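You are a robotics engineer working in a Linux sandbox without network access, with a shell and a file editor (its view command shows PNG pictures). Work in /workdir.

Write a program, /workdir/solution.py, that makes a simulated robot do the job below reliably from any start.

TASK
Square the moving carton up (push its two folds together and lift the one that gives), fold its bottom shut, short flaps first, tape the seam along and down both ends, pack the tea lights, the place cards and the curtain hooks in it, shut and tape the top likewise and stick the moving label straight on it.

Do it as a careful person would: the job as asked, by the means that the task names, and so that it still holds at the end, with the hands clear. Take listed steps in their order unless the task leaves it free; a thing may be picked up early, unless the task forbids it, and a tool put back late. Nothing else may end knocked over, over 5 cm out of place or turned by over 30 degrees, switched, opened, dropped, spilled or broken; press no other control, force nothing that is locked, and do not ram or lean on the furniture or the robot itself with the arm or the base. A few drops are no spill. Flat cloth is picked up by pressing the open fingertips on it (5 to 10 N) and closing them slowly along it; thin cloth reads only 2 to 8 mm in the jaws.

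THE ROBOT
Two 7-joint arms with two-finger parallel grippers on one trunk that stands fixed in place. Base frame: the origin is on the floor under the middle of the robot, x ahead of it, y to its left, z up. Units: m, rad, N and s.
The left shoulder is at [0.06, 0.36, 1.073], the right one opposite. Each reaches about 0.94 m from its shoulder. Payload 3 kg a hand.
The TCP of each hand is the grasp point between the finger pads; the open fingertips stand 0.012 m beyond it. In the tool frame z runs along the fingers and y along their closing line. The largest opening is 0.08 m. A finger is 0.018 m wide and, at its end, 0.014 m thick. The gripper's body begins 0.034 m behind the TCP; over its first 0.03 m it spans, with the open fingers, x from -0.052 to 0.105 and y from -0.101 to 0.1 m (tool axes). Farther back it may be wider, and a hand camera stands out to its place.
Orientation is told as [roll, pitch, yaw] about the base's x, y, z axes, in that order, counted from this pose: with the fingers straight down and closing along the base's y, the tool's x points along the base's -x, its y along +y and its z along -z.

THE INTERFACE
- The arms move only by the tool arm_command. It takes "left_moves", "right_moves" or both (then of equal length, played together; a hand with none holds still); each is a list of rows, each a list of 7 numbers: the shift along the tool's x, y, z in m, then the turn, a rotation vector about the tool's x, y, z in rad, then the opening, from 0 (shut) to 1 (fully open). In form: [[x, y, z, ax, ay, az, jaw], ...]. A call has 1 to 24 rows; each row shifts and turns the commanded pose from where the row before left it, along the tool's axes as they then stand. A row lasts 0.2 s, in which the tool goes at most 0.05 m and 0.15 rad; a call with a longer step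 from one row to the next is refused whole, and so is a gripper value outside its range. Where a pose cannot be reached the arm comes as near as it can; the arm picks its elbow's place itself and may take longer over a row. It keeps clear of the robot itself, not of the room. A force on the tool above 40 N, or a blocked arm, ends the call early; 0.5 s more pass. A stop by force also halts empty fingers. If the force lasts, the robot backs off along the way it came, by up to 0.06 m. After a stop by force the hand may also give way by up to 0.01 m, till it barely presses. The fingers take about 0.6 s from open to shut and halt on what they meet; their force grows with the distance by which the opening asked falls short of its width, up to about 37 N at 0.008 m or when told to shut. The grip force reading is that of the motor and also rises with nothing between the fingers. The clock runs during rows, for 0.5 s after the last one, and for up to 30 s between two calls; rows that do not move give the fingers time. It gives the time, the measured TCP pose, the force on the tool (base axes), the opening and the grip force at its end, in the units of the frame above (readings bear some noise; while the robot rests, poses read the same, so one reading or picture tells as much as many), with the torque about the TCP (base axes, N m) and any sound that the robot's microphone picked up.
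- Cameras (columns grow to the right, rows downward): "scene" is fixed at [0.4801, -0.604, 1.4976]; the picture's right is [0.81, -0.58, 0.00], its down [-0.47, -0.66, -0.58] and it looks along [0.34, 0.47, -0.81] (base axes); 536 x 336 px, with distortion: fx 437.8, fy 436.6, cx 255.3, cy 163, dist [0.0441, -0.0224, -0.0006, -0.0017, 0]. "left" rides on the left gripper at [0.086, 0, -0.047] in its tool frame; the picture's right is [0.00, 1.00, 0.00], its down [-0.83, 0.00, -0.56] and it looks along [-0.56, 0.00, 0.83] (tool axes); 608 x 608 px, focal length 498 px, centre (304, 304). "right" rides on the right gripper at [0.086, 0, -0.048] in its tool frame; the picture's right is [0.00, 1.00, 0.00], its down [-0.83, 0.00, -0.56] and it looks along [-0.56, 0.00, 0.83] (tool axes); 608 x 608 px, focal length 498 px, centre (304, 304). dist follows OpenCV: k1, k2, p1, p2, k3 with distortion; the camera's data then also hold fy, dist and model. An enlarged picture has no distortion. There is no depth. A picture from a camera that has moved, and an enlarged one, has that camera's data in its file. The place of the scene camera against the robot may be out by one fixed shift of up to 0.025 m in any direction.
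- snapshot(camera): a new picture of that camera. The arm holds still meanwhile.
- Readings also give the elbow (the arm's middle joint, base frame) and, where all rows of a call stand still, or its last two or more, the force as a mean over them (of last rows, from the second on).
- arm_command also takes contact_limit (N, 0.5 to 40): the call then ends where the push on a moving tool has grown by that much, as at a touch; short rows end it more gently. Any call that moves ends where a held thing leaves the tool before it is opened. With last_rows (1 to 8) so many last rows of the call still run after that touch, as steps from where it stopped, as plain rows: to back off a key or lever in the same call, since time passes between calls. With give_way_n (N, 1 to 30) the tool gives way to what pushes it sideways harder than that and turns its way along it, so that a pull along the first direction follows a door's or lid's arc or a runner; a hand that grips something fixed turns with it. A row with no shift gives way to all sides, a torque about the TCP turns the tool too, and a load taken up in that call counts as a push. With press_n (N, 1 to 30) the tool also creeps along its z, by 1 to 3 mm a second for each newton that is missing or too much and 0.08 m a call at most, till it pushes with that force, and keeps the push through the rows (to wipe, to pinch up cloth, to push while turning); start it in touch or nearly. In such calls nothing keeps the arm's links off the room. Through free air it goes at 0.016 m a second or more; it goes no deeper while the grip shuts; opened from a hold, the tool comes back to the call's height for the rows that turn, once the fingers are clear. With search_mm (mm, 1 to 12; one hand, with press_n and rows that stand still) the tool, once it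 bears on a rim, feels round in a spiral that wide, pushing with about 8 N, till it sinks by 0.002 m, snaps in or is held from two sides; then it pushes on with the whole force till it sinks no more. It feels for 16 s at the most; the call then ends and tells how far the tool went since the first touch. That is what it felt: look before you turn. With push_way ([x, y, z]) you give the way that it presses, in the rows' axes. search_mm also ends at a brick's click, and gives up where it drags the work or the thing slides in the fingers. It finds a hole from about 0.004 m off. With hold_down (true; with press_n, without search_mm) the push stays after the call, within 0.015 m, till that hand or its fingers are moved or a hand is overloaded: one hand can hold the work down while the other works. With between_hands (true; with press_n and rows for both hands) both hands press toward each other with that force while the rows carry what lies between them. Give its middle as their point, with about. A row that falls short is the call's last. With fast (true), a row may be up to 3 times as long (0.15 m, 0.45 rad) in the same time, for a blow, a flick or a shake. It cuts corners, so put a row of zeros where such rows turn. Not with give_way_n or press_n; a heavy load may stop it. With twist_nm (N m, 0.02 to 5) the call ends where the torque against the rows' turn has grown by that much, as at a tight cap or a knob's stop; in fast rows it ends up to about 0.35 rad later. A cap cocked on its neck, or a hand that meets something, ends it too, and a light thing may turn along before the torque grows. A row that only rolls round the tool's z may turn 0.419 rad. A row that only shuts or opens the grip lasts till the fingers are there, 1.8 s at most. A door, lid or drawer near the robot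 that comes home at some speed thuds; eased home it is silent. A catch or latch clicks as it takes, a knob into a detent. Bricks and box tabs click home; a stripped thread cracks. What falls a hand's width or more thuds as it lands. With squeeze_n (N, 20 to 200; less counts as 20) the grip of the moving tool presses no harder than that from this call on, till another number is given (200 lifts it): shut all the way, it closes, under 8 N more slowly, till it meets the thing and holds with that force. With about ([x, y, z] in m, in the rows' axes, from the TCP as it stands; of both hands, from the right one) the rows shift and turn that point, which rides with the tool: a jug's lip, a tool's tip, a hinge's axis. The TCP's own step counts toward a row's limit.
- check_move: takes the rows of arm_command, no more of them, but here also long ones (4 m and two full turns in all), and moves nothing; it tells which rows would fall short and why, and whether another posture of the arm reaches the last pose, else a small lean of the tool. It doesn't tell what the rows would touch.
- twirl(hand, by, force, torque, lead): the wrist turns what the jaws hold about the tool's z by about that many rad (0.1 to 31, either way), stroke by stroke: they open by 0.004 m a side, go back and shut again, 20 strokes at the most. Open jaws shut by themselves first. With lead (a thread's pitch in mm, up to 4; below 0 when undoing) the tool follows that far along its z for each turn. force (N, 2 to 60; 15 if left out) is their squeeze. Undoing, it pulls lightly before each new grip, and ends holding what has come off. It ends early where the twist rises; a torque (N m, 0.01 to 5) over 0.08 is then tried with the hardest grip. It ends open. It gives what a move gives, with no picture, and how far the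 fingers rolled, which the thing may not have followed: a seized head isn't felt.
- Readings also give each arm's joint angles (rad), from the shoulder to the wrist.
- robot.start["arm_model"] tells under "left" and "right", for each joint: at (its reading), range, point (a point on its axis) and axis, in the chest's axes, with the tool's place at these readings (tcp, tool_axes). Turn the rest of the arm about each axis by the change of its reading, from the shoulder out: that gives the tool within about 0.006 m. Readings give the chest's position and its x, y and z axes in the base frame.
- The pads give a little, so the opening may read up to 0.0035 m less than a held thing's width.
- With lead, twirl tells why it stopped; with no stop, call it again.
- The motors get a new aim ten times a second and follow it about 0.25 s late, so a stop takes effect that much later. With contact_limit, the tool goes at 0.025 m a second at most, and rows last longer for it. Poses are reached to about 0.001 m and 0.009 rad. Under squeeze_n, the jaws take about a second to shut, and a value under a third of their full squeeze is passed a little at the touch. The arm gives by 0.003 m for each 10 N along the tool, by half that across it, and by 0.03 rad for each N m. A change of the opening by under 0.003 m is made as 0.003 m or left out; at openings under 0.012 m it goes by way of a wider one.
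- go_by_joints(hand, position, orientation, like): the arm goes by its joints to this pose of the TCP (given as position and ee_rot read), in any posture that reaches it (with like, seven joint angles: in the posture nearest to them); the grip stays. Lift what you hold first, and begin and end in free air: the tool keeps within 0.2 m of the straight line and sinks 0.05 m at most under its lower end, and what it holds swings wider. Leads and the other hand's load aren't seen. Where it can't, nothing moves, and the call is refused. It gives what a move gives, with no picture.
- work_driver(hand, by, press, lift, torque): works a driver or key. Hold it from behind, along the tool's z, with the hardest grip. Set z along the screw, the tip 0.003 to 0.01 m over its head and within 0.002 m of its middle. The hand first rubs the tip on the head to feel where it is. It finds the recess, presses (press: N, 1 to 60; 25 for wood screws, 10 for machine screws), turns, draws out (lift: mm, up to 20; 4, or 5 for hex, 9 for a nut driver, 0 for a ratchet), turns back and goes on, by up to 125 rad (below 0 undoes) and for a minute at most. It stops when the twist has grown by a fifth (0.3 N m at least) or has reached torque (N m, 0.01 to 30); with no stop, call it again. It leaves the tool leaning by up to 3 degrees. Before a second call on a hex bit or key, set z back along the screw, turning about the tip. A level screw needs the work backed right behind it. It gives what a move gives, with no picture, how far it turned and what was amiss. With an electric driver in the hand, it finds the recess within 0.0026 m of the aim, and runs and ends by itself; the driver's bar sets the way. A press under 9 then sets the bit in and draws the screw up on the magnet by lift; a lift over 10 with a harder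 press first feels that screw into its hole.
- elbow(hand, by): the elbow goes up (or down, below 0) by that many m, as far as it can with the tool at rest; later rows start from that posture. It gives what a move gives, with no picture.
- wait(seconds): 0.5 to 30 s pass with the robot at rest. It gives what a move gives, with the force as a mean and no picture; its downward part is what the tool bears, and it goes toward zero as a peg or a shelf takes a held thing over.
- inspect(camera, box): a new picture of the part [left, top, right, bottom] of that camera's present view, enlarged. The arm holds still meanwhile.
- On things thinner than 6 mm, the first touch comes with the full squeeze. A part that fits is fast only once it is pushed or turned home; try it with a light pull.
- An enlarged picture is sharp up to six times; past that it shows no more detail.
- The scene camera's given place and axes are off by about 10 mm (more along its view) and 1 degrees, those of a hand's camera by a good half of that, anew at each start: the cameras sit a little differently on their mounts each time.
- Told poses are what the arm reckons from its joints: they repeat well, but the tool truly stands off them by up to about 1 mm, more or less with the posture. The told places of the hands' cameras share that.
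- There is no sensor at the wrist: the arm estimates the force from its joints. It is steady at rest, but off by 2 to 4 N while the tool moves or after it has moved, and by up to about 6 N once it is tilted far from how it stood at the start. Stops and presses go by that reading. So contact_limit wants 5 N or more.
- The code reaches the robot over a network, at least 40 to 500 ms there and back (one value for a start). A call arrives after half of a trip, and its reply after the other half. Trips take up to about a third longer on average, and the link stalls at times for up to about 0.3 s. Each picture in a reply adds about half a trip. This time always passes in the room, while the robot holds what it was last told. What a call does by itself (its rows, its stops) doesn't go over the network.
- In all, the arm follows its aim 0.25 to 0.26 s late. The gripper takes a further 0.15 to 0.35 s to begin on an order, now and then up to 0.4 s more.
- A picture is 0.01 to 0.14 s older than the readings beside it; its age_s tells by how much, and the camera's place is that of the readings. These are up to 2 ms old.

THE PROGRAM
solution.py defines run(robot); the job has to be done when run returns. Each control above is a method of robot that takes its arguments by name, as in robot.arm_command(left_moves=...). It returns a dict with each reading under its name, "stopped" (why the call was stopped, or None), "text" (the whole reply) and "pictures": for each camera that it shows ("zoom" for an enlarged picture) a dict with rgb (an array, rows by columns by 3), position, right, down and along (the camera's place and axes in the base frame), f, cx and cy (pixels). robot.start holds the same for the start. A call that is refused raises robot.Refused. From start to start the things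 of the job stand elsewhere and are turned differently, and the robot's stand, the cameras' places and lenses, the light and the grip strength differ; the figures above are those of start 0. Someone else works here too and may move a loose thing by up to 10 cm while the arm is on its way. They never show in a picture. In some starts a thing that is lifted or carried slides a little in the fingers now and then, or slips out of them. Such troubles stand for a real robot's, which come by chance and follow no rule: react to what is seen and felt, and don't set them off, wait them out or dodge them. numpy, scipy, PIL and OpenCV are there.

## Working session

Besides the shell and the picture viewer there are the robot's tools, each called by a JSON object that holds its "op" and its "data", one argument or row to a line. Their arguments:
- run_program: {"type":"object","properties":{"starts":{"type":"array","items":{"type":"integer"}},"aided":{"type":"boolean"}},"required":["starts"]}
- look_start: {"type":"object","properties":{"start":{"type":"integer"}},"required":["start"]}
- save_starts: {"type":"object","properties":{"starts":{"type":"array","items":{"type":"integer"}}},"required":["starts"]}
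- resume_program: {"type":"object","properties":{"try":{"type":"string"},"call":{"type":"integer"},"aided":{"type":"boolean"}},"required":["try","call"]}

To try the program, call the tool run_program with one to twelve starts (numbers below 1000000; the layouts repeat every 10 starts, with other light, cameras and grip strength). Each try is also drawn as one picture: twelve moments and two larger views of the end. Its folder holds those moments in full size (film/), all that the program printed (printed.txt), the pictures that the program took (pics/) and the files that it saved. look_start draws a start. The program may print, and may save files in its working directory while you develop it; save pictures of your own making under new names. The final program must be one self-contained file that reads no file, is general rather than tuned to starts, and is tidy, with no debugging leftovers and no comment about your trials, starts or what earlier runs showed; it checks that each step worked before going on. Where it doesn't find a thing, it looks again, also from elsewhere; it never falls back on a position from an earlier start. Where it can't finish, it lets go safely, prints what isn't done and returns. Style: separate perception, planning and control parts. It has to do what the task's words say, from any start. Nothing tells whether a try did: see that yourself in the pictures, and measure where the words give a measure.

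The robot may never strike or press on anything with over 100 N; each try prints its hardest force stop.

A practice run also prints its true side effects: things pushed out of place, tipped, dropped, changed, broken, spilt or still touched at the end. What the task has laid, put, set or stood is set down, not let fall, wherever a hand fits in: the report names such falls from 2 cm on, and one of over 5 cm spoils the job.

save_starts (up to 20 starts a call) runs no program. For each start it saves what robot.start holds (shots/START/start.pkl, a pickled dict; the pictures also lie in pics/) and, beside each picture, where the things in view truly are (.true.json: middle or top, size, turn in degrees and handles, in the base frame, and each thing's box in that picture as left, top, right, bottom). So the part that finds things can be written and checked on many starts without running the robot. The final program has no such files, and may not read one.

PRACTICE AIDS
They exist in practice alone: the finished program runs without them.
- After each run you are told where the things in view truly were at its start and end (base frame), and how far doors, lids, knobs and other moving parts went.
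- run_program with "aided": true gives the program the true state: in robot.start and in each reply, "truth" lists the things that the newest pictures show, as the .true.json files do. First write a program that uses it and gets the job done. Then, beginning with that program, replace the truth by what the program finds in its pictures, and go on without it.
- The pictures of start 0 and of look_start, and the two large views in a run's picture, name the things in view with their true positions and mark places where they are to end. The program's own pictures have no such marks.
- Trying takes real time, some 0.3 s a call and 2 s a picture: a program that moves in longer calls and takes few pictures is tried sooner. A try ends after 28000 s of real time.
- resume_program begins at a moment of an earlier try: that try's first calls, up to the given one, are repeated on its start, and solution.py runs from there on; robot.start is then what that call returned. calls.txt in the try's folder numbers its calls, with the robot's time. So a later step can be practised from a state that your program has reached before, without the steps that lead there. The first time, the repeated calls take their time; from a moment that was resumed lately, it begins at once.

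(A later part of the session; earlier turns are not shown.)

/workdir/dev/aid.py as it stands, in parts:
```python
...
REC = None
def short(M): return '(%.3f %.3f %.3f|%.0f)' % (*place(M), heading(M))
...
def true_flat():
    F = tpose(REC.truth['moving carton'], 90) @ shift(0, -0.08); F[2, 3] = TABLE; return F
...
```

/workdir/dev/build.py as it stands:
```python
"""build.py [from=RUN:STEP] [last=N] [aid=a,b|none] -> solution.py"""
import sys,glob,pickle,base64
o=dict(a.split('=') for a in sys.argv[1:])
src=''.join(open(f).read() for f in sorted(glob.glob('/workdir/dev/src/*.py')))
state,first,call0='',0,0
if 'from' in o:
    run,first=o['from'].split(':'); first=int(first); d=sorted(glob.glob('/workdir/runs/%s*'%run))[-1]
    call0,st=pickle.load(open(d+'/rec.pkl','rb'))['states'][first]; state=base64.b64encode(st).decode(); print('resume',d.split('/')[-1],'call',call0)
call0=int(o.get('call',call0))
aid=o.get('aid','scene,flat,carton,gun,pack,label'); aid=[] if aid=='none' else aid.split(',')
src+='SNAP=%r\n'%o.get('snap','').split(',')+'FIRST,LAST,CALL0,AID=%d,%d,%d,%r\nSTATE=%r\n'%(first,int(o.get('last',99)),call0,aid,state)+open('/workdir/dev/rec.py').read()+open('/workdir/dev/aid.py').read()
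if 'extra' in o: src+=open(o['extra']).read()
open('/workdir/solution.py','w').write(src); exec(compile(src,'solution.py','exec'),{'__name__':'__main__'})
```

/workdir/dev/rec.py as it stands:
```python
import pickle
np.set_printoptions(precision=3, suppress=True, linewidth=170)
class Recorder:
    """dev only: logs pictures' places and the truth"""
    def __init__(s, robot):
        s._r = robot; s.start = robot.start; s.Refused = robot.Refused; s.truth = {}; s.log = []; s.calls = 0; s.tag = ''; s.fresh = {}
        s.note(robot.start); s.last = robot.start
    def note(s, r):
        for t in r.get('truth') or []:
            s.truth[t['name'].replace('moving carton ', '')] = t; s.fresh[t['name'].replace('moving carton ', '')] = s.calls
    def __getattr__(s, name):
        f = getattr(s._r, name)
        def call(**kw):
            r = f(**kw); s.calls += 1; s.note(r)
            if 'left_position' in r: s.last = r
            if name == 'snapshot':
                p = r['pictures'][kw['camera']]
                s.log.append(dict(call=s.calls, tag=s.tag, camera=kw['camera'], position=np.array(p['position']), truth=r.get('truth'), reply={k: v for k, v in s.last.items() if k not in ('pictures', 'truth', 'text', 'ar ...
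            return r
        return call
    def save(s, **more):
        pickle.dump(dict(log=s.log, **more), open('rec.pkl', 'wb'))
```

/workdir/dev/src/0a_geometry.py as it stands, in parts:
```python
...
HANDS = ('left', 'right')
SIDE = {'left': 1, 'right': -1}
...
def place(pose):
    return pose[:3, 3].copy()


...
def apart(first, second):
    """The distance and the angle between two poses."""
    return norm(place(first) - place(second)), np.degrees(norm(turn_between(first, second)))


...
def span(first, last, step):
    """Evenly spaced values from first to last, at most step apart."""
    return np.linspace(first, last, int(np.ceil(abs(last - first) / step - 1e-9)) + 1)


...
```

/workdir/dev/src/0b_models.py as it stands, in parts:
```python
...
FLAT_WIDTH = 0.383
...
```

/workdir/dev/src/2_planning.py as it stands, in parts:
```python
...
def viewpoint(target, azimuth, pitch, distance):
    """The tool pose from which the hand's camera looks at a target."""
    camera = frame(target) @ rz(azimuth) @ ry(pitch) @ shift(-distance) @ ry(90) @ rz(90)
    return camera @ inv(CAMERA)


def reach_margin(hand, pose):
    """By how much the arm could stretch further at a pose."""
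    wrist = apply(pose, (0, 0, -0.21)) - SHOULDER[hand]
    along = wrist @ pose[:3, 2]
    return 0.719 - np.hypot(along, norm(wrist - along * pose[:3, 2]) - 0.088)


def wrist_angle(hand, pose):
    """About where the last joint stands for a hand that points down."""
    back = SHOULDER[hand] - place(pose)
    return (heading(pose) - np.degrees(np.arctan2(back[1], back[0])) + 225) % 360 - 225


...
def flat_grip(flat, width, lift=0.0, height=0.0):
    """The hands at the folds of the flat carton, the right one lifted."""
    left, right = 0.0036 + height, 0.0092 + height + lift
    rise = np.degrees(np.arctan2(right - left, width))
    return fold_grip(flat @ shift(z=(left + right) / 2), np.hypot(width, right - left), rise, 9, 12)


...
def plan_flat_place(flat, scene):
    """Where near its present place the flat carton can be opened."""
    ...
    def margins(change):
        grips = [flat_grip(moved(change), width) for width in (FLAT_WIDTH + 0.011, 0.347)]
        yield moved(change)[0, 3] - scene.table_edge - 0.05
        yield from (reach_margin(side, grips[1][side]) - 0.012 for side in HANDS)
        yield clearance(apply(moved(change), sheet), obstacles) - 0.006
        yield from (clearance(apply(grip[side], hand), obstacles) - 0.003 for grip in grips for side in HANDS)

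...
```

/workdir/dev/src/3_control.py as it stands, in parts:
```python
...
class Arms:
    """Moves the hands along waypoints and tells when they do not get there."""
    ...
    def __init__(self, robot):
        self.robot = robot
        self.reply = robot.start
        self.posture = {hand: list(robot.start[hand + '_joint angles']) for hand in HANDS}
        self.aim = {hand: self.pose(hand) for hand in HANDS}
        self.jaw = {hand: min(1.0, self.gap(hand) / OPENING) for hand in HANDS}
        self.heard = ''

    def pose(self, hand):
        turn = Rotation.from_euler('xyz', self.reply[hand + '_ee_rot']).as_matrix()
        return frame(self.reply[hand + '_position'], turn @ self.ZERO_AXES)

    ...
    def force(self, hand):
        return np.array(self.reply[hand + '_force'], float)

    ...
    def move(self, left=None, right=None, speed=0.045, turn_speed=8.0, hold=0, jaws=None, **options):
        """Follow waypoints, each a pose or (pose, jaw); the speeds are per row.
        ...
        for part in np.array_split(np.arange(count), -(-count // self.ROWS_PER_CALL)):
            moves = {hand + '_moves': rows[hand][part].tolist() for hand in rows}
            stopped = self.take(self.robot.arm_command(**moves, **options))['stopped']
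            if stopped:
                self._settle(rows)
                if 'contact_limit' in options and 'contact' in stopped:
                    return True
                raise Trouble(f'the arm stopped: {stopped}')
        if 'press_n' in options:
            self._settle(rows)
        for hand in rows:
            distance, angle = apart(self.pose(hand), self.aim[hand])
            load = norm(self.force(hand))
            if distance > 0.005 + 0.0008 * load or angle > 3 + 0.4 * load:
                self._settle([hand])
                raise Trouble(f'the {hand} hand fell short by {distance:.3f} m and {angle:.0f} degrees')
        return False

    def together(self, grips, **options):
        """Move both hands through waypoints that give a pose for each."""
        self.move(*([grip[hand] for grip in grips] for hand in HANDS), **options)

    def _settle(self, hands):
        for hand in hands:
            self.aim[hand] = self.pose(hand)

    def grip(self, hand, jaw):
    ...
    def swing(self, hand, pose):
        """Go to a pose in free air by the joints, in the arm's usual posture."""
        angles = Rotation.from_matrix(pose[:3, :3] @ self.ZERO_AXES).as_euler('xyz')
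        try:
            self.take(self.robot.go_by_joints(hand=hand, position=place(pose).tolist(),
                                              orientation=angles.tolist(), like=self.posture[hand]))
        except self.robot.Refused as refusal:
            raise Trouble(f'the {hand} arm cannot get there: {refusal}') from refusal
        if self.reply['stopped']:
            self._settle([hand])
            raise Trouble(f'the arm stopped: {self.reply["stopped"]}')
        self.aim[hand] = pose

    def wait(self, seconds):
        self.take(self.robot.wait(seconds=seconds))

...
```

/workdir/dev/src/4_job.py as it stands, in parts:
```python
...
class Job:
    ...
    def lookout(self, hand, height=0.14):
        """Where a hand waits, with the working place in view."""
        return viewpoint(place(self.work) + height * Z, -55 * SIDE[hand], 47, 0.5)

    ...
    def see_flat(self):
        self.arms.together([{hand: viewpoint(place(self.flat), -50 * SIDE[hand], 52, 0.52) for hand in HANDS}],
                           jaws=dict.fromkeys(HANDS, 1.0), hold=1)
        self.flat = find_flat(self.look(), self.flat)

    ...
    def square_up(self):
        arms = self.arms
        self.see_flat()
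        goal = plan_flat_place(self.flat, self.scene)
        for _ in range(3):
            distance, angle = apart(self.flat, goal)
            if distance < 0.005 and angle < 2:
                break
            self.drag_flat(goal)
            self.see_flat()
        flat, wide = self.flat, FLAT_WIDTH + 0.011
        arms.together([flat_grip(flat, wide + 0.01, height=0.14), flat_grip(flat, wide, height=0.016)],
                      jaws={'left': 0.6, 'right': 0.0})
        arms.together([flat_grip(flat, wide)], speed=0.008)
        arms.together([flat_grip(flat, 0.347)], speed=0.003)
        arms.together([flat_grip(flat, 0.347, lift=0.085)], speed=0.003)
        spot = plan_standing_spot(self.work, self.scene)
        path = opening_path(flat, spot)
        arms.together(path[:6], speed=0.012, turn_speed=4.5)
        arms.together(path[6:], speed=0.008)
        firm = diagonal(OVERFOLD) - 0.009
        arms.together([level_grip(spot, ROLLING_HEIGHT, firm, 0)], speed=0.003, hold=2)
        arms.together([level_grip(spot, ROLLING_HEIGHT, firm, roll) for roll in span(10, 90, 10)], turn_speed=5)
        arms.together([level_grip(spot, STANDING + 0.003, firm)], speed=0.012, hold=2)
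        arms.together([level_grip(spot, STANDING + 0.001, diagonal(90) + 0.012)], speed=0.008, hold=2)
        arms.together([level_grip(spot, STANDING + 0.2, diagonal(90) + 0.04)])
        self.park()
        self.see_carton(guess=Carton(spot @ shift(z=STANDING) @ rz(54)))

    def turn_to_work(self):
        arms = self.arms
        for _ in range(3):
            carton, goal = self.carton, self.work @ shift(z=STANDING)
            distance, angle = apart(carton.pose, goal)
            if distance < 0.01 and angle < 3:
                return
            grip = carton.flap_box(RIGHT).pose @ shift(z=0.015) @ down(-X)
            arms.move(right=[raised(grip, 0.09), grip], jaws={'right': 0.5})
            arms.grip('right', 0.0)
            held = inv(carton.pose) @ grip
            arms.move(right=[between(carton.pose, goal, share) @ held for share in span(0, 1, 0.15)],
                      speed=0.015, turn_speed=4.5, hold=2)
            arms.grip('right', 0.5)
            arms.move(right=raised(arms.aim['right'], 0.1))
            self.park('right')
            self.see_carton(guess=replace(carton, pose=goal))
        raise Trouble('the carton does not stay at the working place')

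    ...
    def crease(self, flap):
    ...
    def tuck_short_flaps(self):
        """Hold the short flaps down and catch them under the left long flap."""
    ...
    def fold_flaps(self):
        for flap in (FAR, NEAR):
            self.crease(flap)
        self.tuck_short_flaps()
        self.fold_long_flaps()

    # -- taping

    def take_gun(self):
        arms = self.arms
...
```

View /workdir/v/a.png

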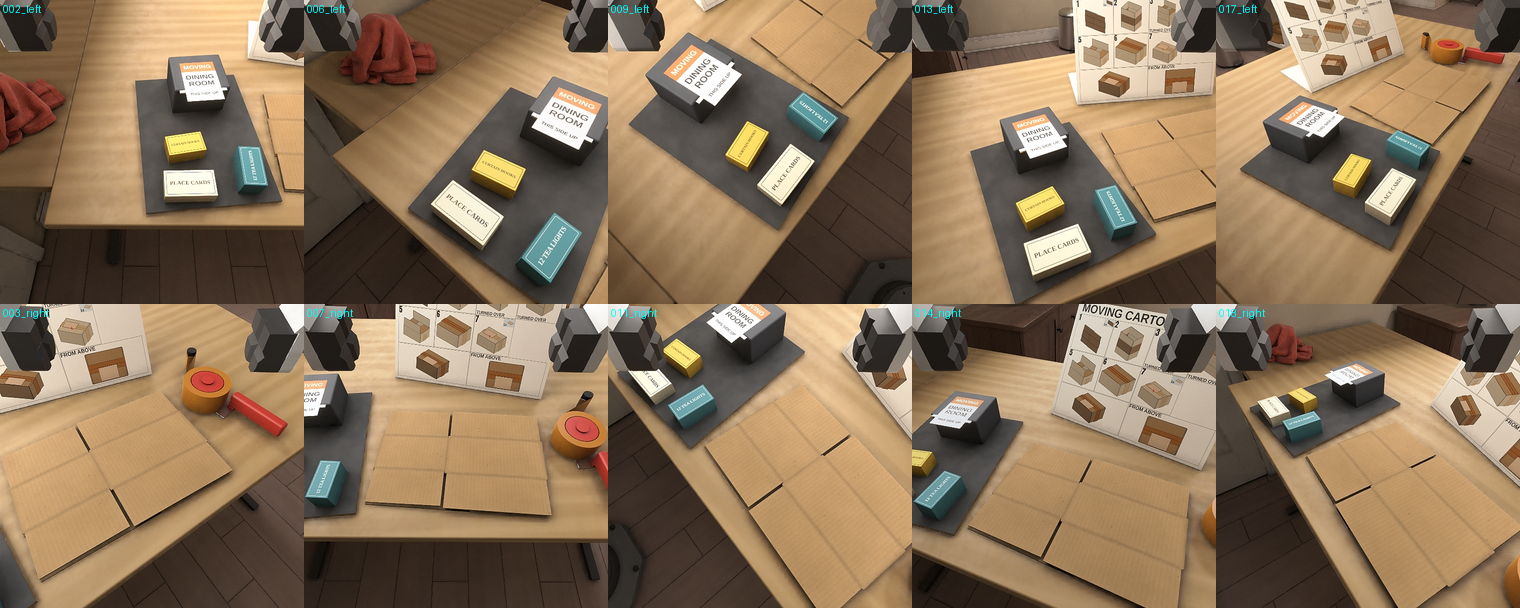

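```bash
cd /workdir; python3 - <<'E'
def sub(path, *pairs):
    s=open(path).read()
    for a,b in pairs:
        assert s.count(a)==1,(a,s.count(a)); s=s.replace(a,b)
    open(path,'w').write(s)
open('dev/ed.py','w').write('''def sub(path, *pairs):
    path='/workdir/dev/src/'+path if '/' not in path else path
    s=open(path).read()
    for a,b in pairs:
        assert s.count(a)==1,(a,s.count(a)); s=s.replace(a,b)
    open(path,'w').write(s)
def cut(path, a, b, new):
    path='/workdir/dev/src/'+path if '/' not in path else path
    s=open(path).read(); i=s.index(a); j=s.index(b,i) if b else len(s)
    open(path,'w').write(s[:i]+new+s[j:])
''')
exec(open('dev/ed.py').read())
sub('2_planning.py',("def wrist_angle(hand, pose):",'''def vantage(hand, target, pitch=50, distance=0.5):
    """A viewpoint on the hand's own side, drawn back as far as the arm needs."""
    poses = [viewpoint(target, -55 * SIDE[hand], pitch, distance + extra) for extra in span(0, 0.2, 0.02)]
    return max(poses, key=lambda pose: min(reach_margin(hand, pose), 0.04))


def wrist_angle(hand, pose):'''),
("obstacles) - 0.003 for grip in grips","obstacles) - 0.005 for grip in grips"))
sub('3_control.py',("        self.heard = ''\n\n    def pose","        self.adrift = set()\n        self.heard = ''\n\n    def pose"),
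("""        if 'press_n' in options:
            self._settle(rows)
        for hand in rows:
""","""        for hand in self.adrift & set(rows):
            self.aim[hand] = self.pose(hand)
            self.adrift.remove(hand)
        if 'press_n' in options:
            self._settle(rows)
        for hand in rows:
"""),
("""        for hand in hands:
            self.aim[hand] = self.pose(hand)
""",'''        """Go on from where the hands stand; since a load shifts them, do so once more after the next move."""
        for hand in hands:
            self.aim[hand] = self.pose(hand)
            self.adrift.add(hand)
'''),
("        self.aim[hand] = pose\n\n    def wait","        self.aim[hand] = pose\n        self.adrift.discard(hand)\n\n    def wait"))
sub('4_job.py',("return viewpoint(place(self.work) + height * Z, -55 * SIDE[hand], 47, 0.5)","return vantage(hand, place(self.work) + height * Z, 47)"),
("viewpoint(place(self.flat), -50 * SIDE[hand], 52, 0.52)","vantage(hand, place(self.flat), 52, 0.52)"),
("""        goal = plan_flat_place(self.flat, self.scene)
        for _ in range(3):
            distance, angle = apart(self.flat, goal)
            if distance < 0.005 and angle < 2:
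                break
""","""        for _ in range(3):
            goal = plan_flat_place(self.flat, self.scene)
            if np.allclose(goal, self.flat):
                break
"""),
("    def turn_to_work(self):\n        arms = self.arms\n","    def turn_to_work(self, slack=0.012):\n        arms = self.arms\n"),
("if distance < 0.01 and angle < 3:","if distance < slack and angle < 300 * slack:"),
("""        for flap in (FAR, NEAR):
            self.crease(flap)
        self.tuck_short_flaps()
""","""        for flap in (FAR, NEAR):
            self.crease(flap)
        if not self.packed:
            self.turn_to_work(0.025)
        self.tuck_short_flaps()
        if not self.packed:
            self.turn_to_work(0.02)
"""))
E
python3 dev/build.py
```

```text
(no output)
```

{"op": "run_program", "data": {
  "starts": [21,22,24],
  "aided": true
}}

```text
start 21: the program ran to its end; ended at 918 s after 315 calls; force stops 0; side effects: moving label is still touched; picture: runs/068_start21/film.png
truly, at the start (base frame, m): moving carton middle [0.736, -0.14, 0.742], turned -93.0 degrees; tea lights middle [0.671, 0.053, 0.77], turned -6.0 degrees; moving carton inside top [0.691, -0.138, 0.823], turned -93.0 degrees; place cards middle [0.647, 0.172, 0.764], turned -92.0 degrees; curtain hooks middle [0.732, 0.171, 0.766], turned -83.0 degrees; moving label middle [0.864, 0.126, 0.824], turned -88.0 degrees; moving carton back bottom flap middle [0.636, -0.295, 0.751], turned to 0.0 degrees (shut 90.0, open 0.0); moving carton front bottom flap middle [0.645, -0.135, 0.742], turned to 0.0 degrees (shut 90.0, open 0.0); moving carton left bottom flap middle [0.65, -0.105, 0.748], turned to 0.0 degrees (shut 90.0, open 0.0); moving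 carton right bottom flap middle [0.639, -0.325, 0.745], turned to -0.0 degrees (shut 90.0, open 0.0); black felt board middle [0.783, 0.133, 0.744], turned -88.0 degrees; moving carton back wall middle [0.727, -0.3, 0.751], turned to 178.0 degrees (shut 90.0, open 0.0); moving carton left wall middle [0.738, -0.11, 0.748], turned to 2.0 degrees (shut 90.0, open 0.0); label feeder middle [0.89, 0.127, 0.786], turned -88.0 degrees; moving carton right wall middle [0.726, -0.33, 0.745], turned to 2.0 degrees (shut 90.0, open 0.0); moving carton left top flap middle [0.825, -0.115, 0.748], turned to 0.0 degrees (shut 90.0, open 0.0)
truly, at the end (base frame, m): moving carton middle [0.68, -0.099, 0.792], turned -1.0 degrees; moving label middle [0.688, -0.142, 0.859], turned -92.0 degrees; moving carton front top flap middle [0.679, -0.14, 0.843], turned to 90.2 degrees (shut 90.0, open 0.0); moving carton right top flap middle [0.747, -0.181, 0.839], turned to 89.9 degrees (shut 90.0, open 0.0); moving carton back top flap middle [0.673, -0.222, 0.843], turned to 90.1 degrees (shut 90.0, open 0.0); moving carton right wall middle [0.788, -0.184, 0.792], turned to 91.7 degrees (shut 90.0, open 0.0); moving carton back wall middle [0.672, -0.263, 0.792], turned to 88.3 degrees (shut 90.0, open 0.0); black felt board middle [0.784, 0.133, 0.744], turned -88.0 degrees; carton leaflet middle [1.092, -0.21, 0.873], turned -88.0 degrees; label feeder middle [0.89, 0.127, 0.786], turned -88.0 degrees; red tape gun middle [0.763, -0.552, 0.769], turned -28.0 degrees
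truly, parts that move: moving carton back bottom flap turns from 90 (shut) to 0 (open) degrees: 0 at the start, -3.3 to 90.3 on the way, 90 at the end; moving carton front bottom flap turns from 90 (shut) to 0 (open) degrees: 0 at the start, -0.9 to 90.3 on the way, 90 at the end; moving carton left bottom flap turns from 90 (shut) to 0 (open) degrees: 0 at the start, 0 to 98.4 on the way, 89.7 at the end; moving carton right bottom flap turns from 90 (shut) to 0 (open) degrees: -0 at the start, -0 to 98.4 on the way, 89.7 at the end; moving carton back wall turns from 90 (shut) to 0 (open) degrees: 178 at the start, 45 to 178 on the way, 88.3 at the end; moving carton left wall turns from 90 (shut) to 0 (open) degrees: 2 at the start, 2 to 135 on the way, 91.7 at the end; moving carton right wall turns from 90 (shut) to 0 (open) degrees: 2 at the start, 2 to 135 on the way, 91.7 at the end; moving carton left top flap turns from 90 (shut) to 0 (open) degrees: 0 at the start, 0 to 97.9 on the way, 89.9 at the end
-0.179 0.793|-1) off [  4 -16] corner 88 [0, None, -28, -27] tilt 90
  place cards (0.647 0.172 0.764|-92) guess (0.647 0.172 0.764|-92)
  carton (0.673 -0.179 0.793|-1) off [0 0] corner 88 [0, None, -28, -27] tilt 90
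  curtain hooks (0.732 0.171 0.766|-83) guess (0.732 0.171 0.766|-83)
  curtain hooks (0.650 0.053 0.766|-88) guess (0.651 0.053 0.766|-88)
  carton (0.673 -0.179 0.793|-1) off [0 0] corner 88 [0, None, -28, -27] tilt 90
== 8 fold the top shut (call 219, 590 s)
  carton (0.683 -0.179 0.793|-1) off [10  0] corner 88 [0, None, -27, -27] tilt 90
  carton (0.679 -0.180 0.793|-1) off [-4 -1] corner 88 [58, None, -27, -27] tilt 90
  carton (0.677 -0.180 0.793|-1) off [-2  0] corner 88 [92, 92, -27, -27] tilt 90
   #239 tuck_short_flaps:990  l F[ 0  6 10] e[0 2 3] 
  carton (0.676 -0.180 0.793|-2) off [-1  0] corner 88 [83, None, 37, -27] tilt 90
  carton (0.678 -0.183 0.793|-2) off [ 2 -3] corner 88 [88, None, 52, 49] tilt 90
== 9 tape the top (call 259, 775 s)
  gun (0.863 -0.669 0.769|-118) guess (0.861 -0.668 0.769|-118)
   #268 tape:1055  r F[ 2 -1 -7] e[0 0 0] 
  gun in hand off [0. 1. 0.] [-3.  0.  0.] 0
  carton (0.678 -0.183 0.793|-2) off [0 0] corner 88 [88, 88, 52, 49] tilt 90
   #270 tape:1062  r F[ 3 -2 -6] e[ 0 -1  0] 
   #271 tape:1064  l F[ 0  2 10] e[ 0 -1  6] r F[ 2 -2 -7] e[0 0 0] 
   #272 tape:1066  l F[ 0  2 11] e[ 0 -1  6] 
   #273 tape:1067  l F[-1  3 11] e[ 0 -1  6] 
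   #275 tape:1068  l F[ 0  2 10] e[ 0 -1  6] rip rip,
  carton (0.678 -0.183 0.793|-2) off [0 0] corner 88 [90, 90, 90, 90] tilt 90
   #280 tape:1073  l F[-5  5 14] e[0 0 6] 
   #281 tape:1075  l F[-5  5 13] e[0 0 6] rip
   #282 tape:1075  l F[-5  4 14] e[0 0 6] rip rip,
   #284 tape:1075  l F[-4  4 13] e[0 0 6] rip rip,
   #285 tape:1075  l F[-4  4 13] e[0 0 6] rip rip,
   #286 tape:1075  l F[-5  4 14] e[0 0 6] 
   #287 tape:1075  l F[-2  3 12] e[1 0 7] rip
   #288 tape:1075  l F[ 2  1 11] e[ 3 -1  7] r F[-8 -2 -6] e[-1  1  0] 
   #289 tape:1075  l F[ 2  1 11] e[3 0 7] r F[-8 -2 -4] e[-1  1  0] rip
   #290 tape:1076  l F[ 2  1 11] e[3 0 7] r F[ 1 -3 -6] e[1 0 1] snap
   #293 tape:1079  r F[-1 -2 -6] e[2 0 1] 
  carton (0.680 -0.182 0.793|-2) off [2 1] corner 88 [89, None, 90, 90] tilt 90
== 10 stick the label on (call 301, 883 s)
   #306 label:1177  l F[-3  4 10] e[2 0 7] 
FAILED Trouble('the right hand fell short by 0.074 m and 3 degrees') [('label', 1186), ('move', 1292), ('move', 808)] [ 1.   0.8 -0.3  1.6 -0.8  0.3 -0.1] [ 2.9 -1.4 -1.6  0.9 -1.3  1.9 -2.5]

start 22: the program ran to its end; ended at 459 s after 176 calls; force stops 0; side effects: none; picture: runs/068_start22/film.png
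truly, at the start (base frame, m): moving carton middle [0.755, -0.23, 0.742], turned -90.0 degrees; tea lights middle [0.65, -0.03, 0.77], turned -8.0 degrees; moving carton inside top [0.71, -0.23, 0.823], turned -90.0 degrees; place cards middle [0.63, 0.09, 0.764], turned -94.0 degrees; curtain hooks middle [0.715, 0.085, 0.766], turned -85.0 degrees; moving label middle [0.845, 0.035, 0.824], turned -90.0 degrees; moving carton back bottom flap middle [0.664, -0.39, 0.751], turned to 0.0 degrees (shut 90.0, open 0.0); moving carton right bottom flap middle [0.667, -0.42, 0.745], turned to -0.0 degrees (shut 90.0, open 0.0); moving carton front bottom flap middle [0.664, -0.23, 0.742], turned to 0.0 degrees (shut 90.0, open 0.0); moving carton left bottom flap middle [0.667, -0.2, 0.748], turned to 0.0 degrees (shut 90.0, open 0.0); black felt board middle [0.765, 0.045, 0.744], turned -90.0 degrees; moving carton back wall middle [0.755, -0.39, 0.751], turned to 178.0 degrees (shut 90.0, open 0.0); moving carton left wall middle [0.755, -0.2, 0.748], turned to 2.0 degrees (shut 90.0, open 0.0); label feeder middle [0.871, 0.035, 0.786], turned -90.0 degrees
truly, at the end (base frame, m): moving carton middle [0.655, -0.147, 0.792], turned -7.0 degrees; tea lights middle [0.649, -0.02, 0.77], turned -4.0 degrees; moving carton inside top [0.645, -0.229, 0.748], turned -7.0 degrees; place cards middle [0.63, 0.09, 0.764], turned -94.0 degrees; curtain hooks middle [0.715, 0.085, 0.766], turned -85.0 degrees; moving label middle [0.845, 0.035, 0.824], turned -90.0 degrees; moving carton back top flap middle [0.64, -0.329, 0.879], turned to -27.9 degrees (shut 90.0, open 0.0); moving carton front top flap middle [0.657, -0.128, 0.879], turned to -27.9 degrees (shut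 90.0, open 0.0); moving carton left top flap middle [0.537, -0.216, 0.88], turned to 0.0 degrees (shut 90.0, open 0.0)
truly, parts that move: moving carton back bottom flap turns from 90 (shut) to 0 (open) degrees: 0 at the start, -5.7 to 90.3 on the way, 90 at the end; moving carton right bottom flap turns from 90 (shut) to 0 (open) degrees: -0 at the start, -0 to 97.8 on the way, 89.8 at the end; moving carton front bottom flap turns from 90 (shut) to 0 (open) degrees: 0 at the start, -1.3 to 90.3 on the way, 90.1 at the end; moving carton left bottom flap turns from 90 (shut) to 0 (open) degrees: 0 at the start, 0 to 98.7 on the way, 89.8 at the end; moving carton back wall turns from 90 (shut) to 0 (open) degrees: 178 at the start, 45 to 178 on the way, 92.4 at the end; moving carton left wall turns from 90 (shut) to 0 (open) degrees: 2 at the start, 2 to 135 on the way, 87.6 at the end; moving carton back top flap turns from 90 (shut) to 0 (open) degrees: 0 at the start, -58.6 to 4.4 on the way, -27.9 at the end; moving carton left top flap turns from 90 (shut) to 0 (open) degrees: 0 at the start, 0 to 0 on the way, 0 at the end
corner 88 [93, 92, -1, -2] tilt 90
   #79 tuck_short_flaps:990  l F[2 3 3] e[1 1 4] 
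  carton (0.666 -0.274 0.871|-7) off [  4 -17] corner 88 [83, 88, 37, -1] tilt 90
  carton (0.651 -0.230 0.871|-5) off [1 0] corner 88 [82, 88, 37, -1] tilt 90
   #99 fold_long_flaps:1007  r F[-1 -1  6] e[0 0 2] 
  carton (0.650 -0.233 0.871|-5) off [-1 -3] corner 88 [88, 88, 52, 50] tilt 90
== 4 tape the bottom (call 107, 302 s)
  gun (0.919 -0.686 0.769|-90) guess (0.919 -0.686 0.769|-90)
  gun in hand off [ 0.  0. -0.] [-2. -1. -0.] 0
  carton (0.650 -0.233 0.871|-5) off [0 0] corner 88 [88, 88, 52, 50] tilt 90
   #119 tape:1064  l F[ 3  0 11] e[0 0 8] 
   #120 tape:1066  l F[ 3 -1 11] e[0 0 8] 
   #121 tape:1067  l F[ 0  1 12] e[ 0 -1  7] rip
   #123 tape:1068  l F[ 1  0 11] e[ 0 -1  7] rip rip,
  carton (0.649 -0.232 0.871|-5) off [0 1] corner 88 [90, 90, 90, 90] tilt 90
   #128 tape:1073  l F[ 0  0 10] e[0 0 7] 
   #129 tape:1075  l F[ 0  0 10] e[0 0 7] rip
   #130 tape:1075  l F[ 0  0 10] e[0 0 7] rip rip,
   #132 tape:1075  l F[ 0  1 10] e[0 0 7] rip rip,
   #133 tape:1075  l F[ 0  0 10] e[0 0 7] rip rip,
   #134 tape:1075  l F[ 0  1 10] e[0 0 7] 
   #135 tape:1075  l F[ 0  0 10] e[0 0 7] rip
   #136 tape:1075  l F[ 4 -1  9] e[2 0 8] r F[-5  0 -6] e[-1  1  1] 
   #137 tape:1075  l F[4 0 9] e[2 1 8] r F[-5  1 -5] e[-1  1  1] rip
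   #138 tape:1076  l F[ 3  0 10] e[2 0 8] snap
  carton (0.650 -0.231 0.871|-5) off [1 1] corner 88 [89, 89, 90, 90] tilt 90
== 5 turn the carton over (call 150, 405 s)
   #152 turn_over:1091  l F[ 0 12 -1] e[2 6 0] r F[ -2 -13   1] e[ 0 -6  0] 
   #153 turn_over:1092  l F[ 2 11 -3] e[ 3  6 -1] r F[ -3 -12   0] e[ 0 -6 -1] 
   #155 turn_over:1093  l F[ 1 12  5] e[3 5 4] r F[ -3 -15   4] e[ 0 -7  1] 
   #158 turn_over:1097  l F[ 1 16  0] e[2 7 0] r F[ -1 -14   3] e[ 0 -7  0] 
   #159 turn_over:1098  l F[ 0 12 -3] e[ 1  6 -1] r F[  3 -11  -2] e[ 1 -7 -1] 
   #160 turn_over:1099  l F[-2 13  1] e[1 5 0] r F[  2 -12  -2] e[ 1 -8  0] 
  carton (0.649 -0.229 0.793|-7) off [-1  1] corner 92 [0, None, 0, 1] tilt 90
== 6 spread the long flaps (call 167, 444 s)
  carton (0.648 -0.229 0.793|-7) off [-1  0] corner 92 [0, None, -27, -27] tilt 90
== 7 pack the three packs (call 175, 458 s)
FAILED ValueError('matmul: Input operand 1 does not have enough dimensions (has 0, gufunc core with signature (n?,k),(k,m?)->(n?,m?) requires 1)') [('pack', 1152), ('relay', 1137), ('pick', 1127)] [ 0.7 -0.   0.   1.7  0.   1.3 -0.3] [ 0.8 -0.6 -0.8  2.1 -0.3  1.4 -0.8]

start 24: the program ran to its end; ended at 109 s after 47 calls; force stops 0; side effects: none; picture: runs/068_start24/film.png
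truly, at the start (base frame, m): moving carton middle [0.797, -0.275, 0.742], turned -94.0 degrees; tea lights middle [0.705, -0.086, 0.77], turned -3.0 degrees; moving carton inside top [0.752, -0.272, 0.823], turned -94.0 degrees; place cards middle [0.674, 0.031, 0.764], turned -89.0 degrees; curtain hooks middle [0.759, 0.034, 0.766], turned -80.0 degrees; moving label middle [0.893, -0.003, 0.824], turned -85.0 degrees; moving carton left bottom flap middle [0.711, -0.239, 0.748], turned to 0.0 degrees (shut 90.0, open 0.0); moving carton front bottom flap middle [0.705, -0.269, 0.742], turned to 0.0 degrees (shut 90.0, open 0.0); black felt board middle [0.812, -0.001, 0.744], turned -85.0 degrees; moving carton back bottom flap middle [0.695, -0.428, 0.751], turned to 0.0 degrees (shut 90.0, open 0.0); moving carton right bottom flap middle [0.697, -0.459, 0.745], turned to -0.0 degrees (shut 90.0, open 0.0)
truly, at the end (base frame, m): moving carton middle [0.656, -0.315, 0.742], turned -83.0 degrees; tea lights middle [0.705, -0.086, 0.77], turned -3.0 degrees; moving carton inside top [0.611, -0.32, 0.823], turned -83.0 degrees; place cards middle [0.674, 0.031, 0.764], turned -89.0 degrees; curtain hooks middle [0.759, 0.034, 0.766], turned -80.0 degrees; moving label middle [0.893, -0.003, 0.824], turned -85.0 degrees; moving carton back wall middle [0.675, -0.474, 0.751], turned to 178.0 degrees (shut 90.0, open 0.0); moving carton back top flap middle [0.765, -0.463, 0.751], turned to 0.0 degrees (shut 90.0, open 0.0); moving carton back bottom flap middle [0.584, -0.484, 0.751], turned to 0.0 degrees (shut 90.0, open 0.0); red tape gun middle [0.801, -0.642, 0.769], turned 7.0 degrees; moving carton left wall middle [0.652, -0.285, 0.748], turned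 to 2.0 degrees (shut 90.0, open 0.0); moving carton left bottom flap middle [0.565, -0.295, 0.748], turned to 0.0 degrees (shut 90.0, open 0.0); moving carton left top flap middle [0.739, -0.275, 0.748], turned to 0.0 degrees (shut 90.0, open 0.0); moving carton front top flap middle [0.746, -0.304, 0.742], turned to 0.1 degrees (shut 90.0, open 0.0); moving carton front bottom flap middle [0.565, -0.325, 0.742], turned to 0.1 degrees (shut 90.0, open 0.0); black felt board middle [0.812, -0.001, 0.744], turned -85.0 degrees
truly, parts that move: moving carton left bottom flap turns from 90 (shut) to 0 (open) degrees: 0 at the start, 0 to 0 on the way, 0 at the end; moving carton front bottom flap turns from 90 (shut) to 0 (open) degrees: 0 at the start, 0 to 0.1 on the way, 0.1 at the end; moving carton back bottom flap turns from 90 (shut) to 0 (open) degrees: 0 at the start, 0 to 0 on the way, 0 at the end; moving carton right bottom flap turns from 90 (shut) to 0 (open) degrees: -0 at the start, -0 to -0 on the way, 0 at the end; moving carton left wall turns from 90 (shut) to 0 (open) degrees: 2 at the start, 2 to 2 on the way, 2 at the end; moving carton back wall turns from 90 (shut) to 0 (open) degrees: 178 at the start, 178 to 178 on the way, 178 at the end; moving carton right wall turns from 90 (shut) to 0 (open) degrees: 2 at the start, 2 to 2 on the way, 2 at the end; moving carton right top flap turns from 90 (shut) to 0 (open) degrees: -0 at the start, -0 to -0 on the way, 0 at the end
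== 0 look round (call 0, 0 s)
  flat (0.791 -0.355 0.740|-4) 
== 1 square the carton up (call 16, 24 s)
  flat (0.791 -0.355 0.740|-4) guess (0.791 -0.355 0.740|-4)
   #21 drag_flat:918  r F[0 0 8] e[0 0 0] 
   #22 drag_flat:920  r F[4 0 8] e[0 0 0] 
  flat (0.670 -0.374 0.740|6) guess (0.661 -0.375 0.740|6)
   #28 drag_flat:918  r F[-2  0  8] e[0 0 0] 
   #29 drag_flat:920  r F[ 4 -1  6] e[0 0 0] 
  flat (0.662 -0.375 0.740|6) guess (0.660 -0.374 0.740|6)
   #36 square_up:937  l F[ 0 11  6] e[3 3 2] r F[ 0 -7  7] e[ 0 -3  6] 
FAILED Trouble('the right hand fell short by 0.015 m and 0 degrees') [('square_up', 948), ('together', 813), ('move', 1292)] [-0.4  1.1  1.4  1.7  1.3  0.3 -0.9] [-0.3  1.  -0.5  1.   1.6  2.4  2.1]
```

```bash
cd /workdir; for d in runs/068_* runs/067_*; do echo $d $(stat -c %y $d/calls.txt | cut -c12-19) $(stat -c %y $d/solution.py | cut -c12-19) $(stat -c %y $d/pics/00[23]_left.png | cut -c12-19) $(ls $d/pics/*.png | wc -l); done; grep -v "^   #" runs/068_start21/printed.txt | head -48; grep -v "^   #" runs/068_start22/printed.txt | head -24;  python3 dev/show.py 500 3 068_start24 f6 f7 f8 f9 f10 f11
```

```text
runs/068_start21 00:00:00 21:44:38 00:00:00 69
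runs/068_start22 00:00:00 21:44:37 00:00:00 44
runs/068_start24 00:00:00 21:44:38 00:00:00 20
runs/067_start21 00:00:00 21:20:32 00:00:00 29
runs/067_start22 00:00:00 21:20:32 00:00:00 20
runs/067_start23 00:00:00 21:20:32 00:00:00 16
runs/067_start24 00:00:00 21:20:32 00:00:00 14
== 0 look round (call 0, 0 s)
  flat (0.732 -0.220 0.740|-3) 
== 1 square the carton up (call 16, 20 s)
  flat (0.732 -0.220 0.740|-3) guess (0.732 -0.220 0.740|-3)
  flat (0.733 -0.227 0.740|-3) guess (0.732 -0.230 0.740|-3)
  carton (0.668 -0.246 0.871|56) off [2 3] corner 101 [0, 0, 0, 0] tilt 90
== 2 turn the carton to the working place (call 44, 86 s)
  carton (0.677 -0.161 0.871|-5) off [7 0] corner 95 [0, 0, 0, 0] tilt 90
== 3 fold the bottom shut (call 53, 103 s)
  carton (0.682 -0.174 0.871|-5) off [  6 -13] corner 88 [0, 58, 0, -1] tilt 90
  carton (0.676 -0.182 0.871|-5) off [-6 -8] corner 91 [58, 58, 0, -1] tilt 90
  carton (0.664 -0.192 0.871|-3) off [-11 -11] corner 92 [92, 92, 0, -3] tilt 90
  carton (0.659 -0.211 0.871|-5) off [ -3 -19] corner 92 [88, 83, 38, -1] tilt 90
  carton (0.670 -0.161 0.871|-5) off [ 0 -1] corner 92 [88, 83, 37, -1] tilt 90
  carton (0.669 -0.164 0.871|-5) off [-1 -3] corner 92 [88, 88, 52, 50] tilt 90
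== 4 tape the bottom (call 100, 299 s)
  gun (0.861 -0.668 0.769|-118) guess (0.861 -0.668 0.769|-118)
  gun in hand off [0. 1. 1.] [-3. -1.  1.] 0
  carton (0.669 -0.164 0.871|-5) off [0 0] corner 92 [88, 88, 52, 50] tilt 90
  carton (0.669 -0.163 0.871|-5) off [0 1] corner 92 [90, 90, 90, 90] tilt 90
  carton (0.671 -0.163 0.871|-5) off [2 0] corner 92 [89, 89, 90, 90] tilt 90
== 5 turn the carton over (call 142, 405 s)
  carton (0.670 -0.162 0.793|-4) off [ 0 -2] corner 88 [0, None, 0, 1] tilt 90
== 6 spread the long flaps (call 159, 447 s)
  carton (0.670 -0.163 0.793|-4) off [ 0 -1] corner 88 [0, None, -27, -28] tilt 90
== 7 pack the three packs (call 167, 462 s)
  tea lights (0.672 0.058 0.770|-7) guess (0.671 0.053 0.770|-6)
  carton (0.673 -0.179 0.793|-1) off [  4 -16] corner 88 [0, None, -28, -27] tilt 90
  place cards (0.647 0.172 0.764|-92) guess (0.647 0.172 0.764|-92)
  carton (0.673 -0.179 0.793|-1) off [0 0] corner 88 [0, None, -28, -27] tilt 90
  curtain hooks (0.732 0.171 0.766|-83) guess (0.732 0.171 0.766|-83)
  curtain hooks (0.650 0.053 0.766|-88) guess (0.651 0.053 0.766|-88)
  carton (0.673 -0.179 0.793|-1) off [0 0] corner 88 [0, None, -28, -27] tilt 90
== 8 fold the top shut (call 219, 590 s)
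  carton (0.683 -0.179 0.793|-1) off [10  0] corner 88 [0, None, -27, -27] tilt 90
  carton (0.679 -0.180 0.793|-1) off [-4 -1] corner 88 [58, None, -27, -27] tilt 90
  carton (0.677 -0.180 0.793|-1) off [-2  0] corner 88 [92, 92, -27, -27] tilt 90
  carton (0.676 -0.180 0.793|-2) off [-1  0] corner 88 [83, None, 37, -27] tilt 90
  carton (0.678 -0.183 0.793|-2) off [ 2 -3] corner 88 [88, None, 52, 49] tilt 90
== 9 tape the top (call 259, 775 s)
  gun (0.863 -0.669 0.769|-118) guess (0.861 -0.668 0.769|-118)
  gun in hand off [0. 1. 0.] [-3.  0.  0.] 0
  carton (0.678 -0.183 0.793|-2) off [0 0] corner 88 [88, 88, 52, 49] tilt 90
  carton (0.678 -0.183 0.793|-2) off [0 0] corner 88 [90, 90, 90, 90] tilt 90
  carton (0.680 -0.182 0.793|-2) off [2 1] corner 88 [89, None, 90, 90] tilt 90
== 10 stick the label on (call 301, 883 s)
FAILED Trouble('the right hand fell short by 0.074 m and 3 degrees') [('label', 1186), ('move', 1292), ('move', 808)] [ 1.   0.8 -0.3  1.6 -0.8  0.3 -0.1] [ 2.9 -1.4 -1.6  0.9 -1.3  1.9 -2.5]
== 0 look round (call 0, 0 s)
  flat (0.755 -0.310 0.740|0) 
== 1 square the carton up (call 16, 18 s)
  flat (0.755 -0.310 0.740|0) guess (0.755 -0.310 0.740|0)
  flat (0.679 -0.320 0.740|19) guess (0.675 -0.320 0.740|20)
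  flat (0.679 -0.320 0.740|20) guess (0.679 -0.320 0.740|24)
  carton (0.648 -0.330 0.871|52) off [-2  2] corner 99 [0, 0, 0, 0] tilt 90
== 2 turn the carton to the working place (call 51, 94 s)
  carton (0.654 -0.230 0.871|-5) off [4 0] corner 94 [0, 0, 0, 0] tilt 90
== 3 fold the bottom shut (call 60, 110 s)
  carton (0.659 -0.240 0.871|-5) off [  6 -10] corner 88 [0, 58, 0, -1] tilt 90
  carton (0.653 -0.246 0.871|-5) off [-6 -6] corner 90 [58, 58, 0, -1] tilt 90
  carton (0.664 -0.257 0.871|-8) off [ 12 -10] corner 88 [93, 92, -1, -2] tilt 90
  carton (0.666 -0.274 0.871|-7) off [  4 -17] corner 88 [83, 88, 37, -1] tilt 90
  carton (0.651 -0.230 0.871|-5) off [1 0] corner 88 [82, 88, 37, -1] tilt 90
  carton (0.650 -0.233 0.871|-5) off [-1 -3] corner 88 [88, 88, 52, 50] tilt 90
== 4 tape the bottom (call 107, 302 s)
  gun (0.919 -0.686 0.769|-90) guess (0.919 -0.686 0.769|-90)
  gun in hand off [ 0.  0. -0.] [-2. -1. -0.] 0
  carton (0.650 -0.233 0.871|-5) off [0 0] corner 88 [88, 88, 52, 50] tilt 90
  carton (0.649 -0.232 0.871|-5) off [0 1] corner 88 [90, 90, 90, 90] tilt 90
  carton (0.650 -0.231 0.871|-5) off [1 1] corner 88 [89, 89, 90, 90] tilt 90
== 5 turn the carton over (call 150, 405 s)
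  carton (0.649 -0.229 0.793|-7) off [-1  1] corner 92 [0, None, 0, 1] tilt 90
/workdir/runs/068_start24 (1500, 624)
```

View /workdir/v/a.png

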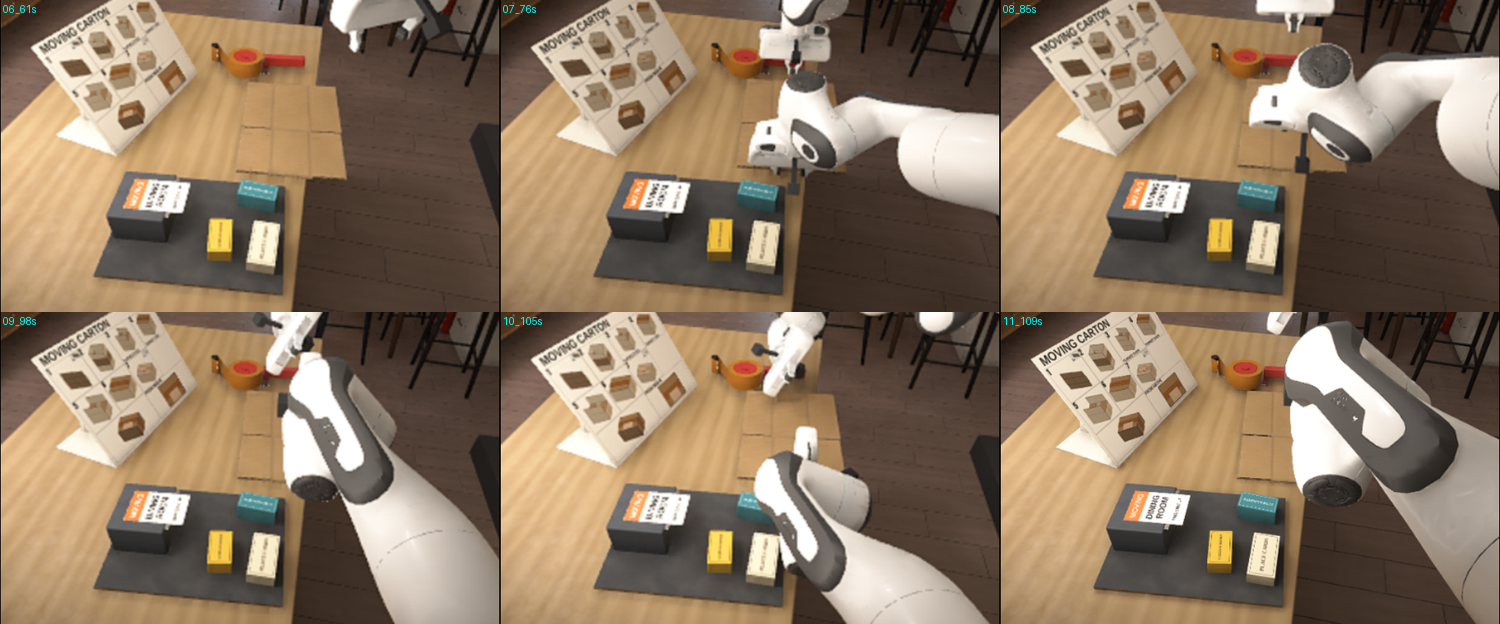

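```bash
cd /workdir; grep "square_up" runs/068_start2[12]/printed.txt | head -24 | cut -d: -f2-; cat > dev/x3.py <<'E'
def square_up(self):
    arms = self.arms
    self.see_flat()
    flat, wide = self.flat, FLAT_WIDTH + 0.011
    def say(t): 
        REC.snapshot(camera='left'); REC.snapshot(camera='right'); T = REC.truth
        print(t, *[(arms.force(h).round().astype(int), np.round((place(arms.pose(h)) - place(arms.aim[h])) * 1000, 1)) for h in HANDS], short(true_flat()), T['back wall']['centre'], T['back wall']['now'])
    arms.together([flat_grip(flat, wide + 0.01, height=0.14), flat_grip(flat, wide, height=0.016)], jaws={'left': 0.6, 'right': 0.0})
    arms.together([flat_grip(flat, wide)], speed=0.008); say('down')
    for w in (0.38, 0.37, 0.36, 0.347):
        arms.together([flat_grip(flat, w)], speed=0.003); say(w)
Job.square_up = square_up
Arms.move = _move
E
python3 dev/build.py from=068_start24:1 call=30 last=2 extra=dev/x3.py
```

```text
   #29 square_up:937  l F[-1 26  2] e[ 5 14  0] r F[ -2 -27   0] e[ -1 -15   2] 
   #34 square_up:942  l F[-2  7  1] e[-1  1  0] 
   #35 square_up:944  l F[-4 15  2] e[0 5 0] r F[  1 -12  -4] e[ 3 -7  1] 
   #36 square_up:945  l F[-2 14  0] e[ 1  5 -1] r F[  2 -13  -3] e[ 3 -6  1] 
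   #37 square_up:946  l F[-2 15  2] e[ 2  6 -1] r F[  0 -13  -3] e[ 1 -6  1] 
   #36 square_up:937  l F[-14  32   9] e[-2 12  0] r F[ 10 -30   0] e[  2 -19   6] 
   #38 square_up:938  r F[ 2 -3  1] e[ 0 -3  2] 
   #42 square_up:944  l F[-2 13 -4] e[ 1  6 -1] r F[  3 -14  -2] e[ 1 -8  1] 
   #43 square_up:945  l F[ 2 11 -3] e[ 2  6 -1] r F[  0 -13  -1] e[ 1 -7  0] 
   #44 square_up:946  l F[ 2 14  6] e[3 6 4] r F[ -1 -13   9] e[ 0 -7  5] 
resume 068_start24 call 16
```

{"op": "resume_program", "data": {
  "try": "068_start24",
  "call": 30,
  "aided": true
}}

```text
start 24: the program ran to its end; ended at 61 s after 2 calls; force stops 0; side effects: none; picture: runs/069_start24/film.png
truly, at the start (base frame, m): moving carton middle [0.797, -0.275, 0.742], turned -94.0 degrees; tea lights middle [0.705, -0.086, 0.77], turned -3.0 degrees; moving carton inside top [0.752, -0.272, 0.823], turned -94.0 degrees; place cards middle [0.674, 0.031, 0.764], turned -89.0 degrees; curtain hooks middle [0.759, 0.034, 0.766], turned -80.0 degrees; moving label middle [0.893, -0.003, 0.824], turned -85.0 degrees; moving carton left bottom flap middle [0.711, -0.239, 0.748], turned to 0.0 degrees (shut 90.0, open 0.0); moving carton front bottom flap middle [0.705, -0.269, 0.742], turned to 0.0 degrees (shut 90.0, open 0.0); black felt board middle [0.812, -0.001, 0.744], turned -85.0 degrees; moving carton back bottom flap middle [0.695, -0.428, 0.751], turned to 0.0 degrees (shut 90.0, open 0.0); moving carton right bottom flap middle [0.697, -0.459, 0.745], turned to -0.0 degrees (shut 90.0, open 0.0)
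truly, at the end (base frame, m): moving carton middle [0.654, -0.295, 0.742], turned -84.0 degrees; tea lights middle [0.705, -0.086, 0.77], turned -3.0 degrees; moving carton inside top [0.61, -0.299, 0.823], turned -84.0 degrees; place cards middle [0.674, 0.031, 0.764], turned -89.0 degrees; curtain hooks middle [0.759, 0.034, 0.766], turned -80.0 degrees; moving label middle [0.893, -0.003, 0.824], turned -85.0 degrees; moving carton back wall middle [0.67, -0.454, 0.751], turned to 178.0 degrees (shut 90.0, open 0.0); moving carton back bottom flap middle [0.579, -0.463, 0.751], turned to 0.0 degrees (shut 90.0, open 0.0); moving carton back top flap middle [0.761, -0.445, 0.751], turned to 0.0 degrees (shut 90.0, open 0.0); moving carton left wall middle [0.651, -0.265, 0.748], turned to 2.0 degrees (shut 90.0, open 0.0); moving carton front bottom flap middle [0.563, -0.304, 0.742], turned to 0.1 degrees (shut 90.0, open 0.0); moving carton front top flap middle [0.745, -0.286, 0.742], turned to 0.1 degrees (shut 90.0, open 0.0); moving carton left bottom flap middle [0.564, -0.274, 0.748], turned to 0.0 degrees (shut 90.0, open 0.0); moving carton left top flap middle [0.738, -0.256, 0.748], turned to 0.0 degrees (shut 90.0, open 0.0); red tape gun middle [0.801, -0.642, 0.769], turned 7.0 degrees; black felt board middle [0.812, -0.001, 0.744], turned -85.0 degrees
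truly, parts that move: moving carton left bottom flap turns from 90 (shut) to 0 (open) degrees: 0 at the start, 0 to 0 on the way, 0 at the end; moving carton front bottom flap turns from 90 (shut) to 0 (open) degrees: 0 at the start, 0 to 0.1 on the way, 0.1 at the end; moving carton back bottom flap turns from 90 (shut) to 0 (open) degrees: 0 at the start, 0 to 0 on the way, 0 at the end; moving carton right bottom flap turns from 90 (shut) to 0 (open) degrees: -0 at the start, -0 to -0 on the way, -0 at the end; moving carton left wall turns from 90 (shut) to 0 (open) degrees: 2 at the start, 2 to 2 on the way, 2 at the end; moving carton back wall turns from 90 (shut) to 0 (open) degrees: 178 at the start, 178 to 178 on the way, 178 at the end; moving carton back top flap turns from 90 (shut) to 0 (open) degrees: 0 at the start, 0 to 0 on the way, 0 at the end; moving carton front top flap turns from 90 (shut) to 0 (open) degrees: 0 at the start, 0 to 0.1 on the way, 0.1 at the end
== 1 square the carton up (call 30, 58 s)
FAILED Trouble('the left hand fell short by 0.210 m and 0 degrees') [('square_up', 1322), ('see_flat', 911), ('together', 813)] [ 0.6  0.6  0.4  1.2 -0.2  1.3 -0. ] [ 0.1  0.4 -0.2  2.   0.1  0.8 -0.2]
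```

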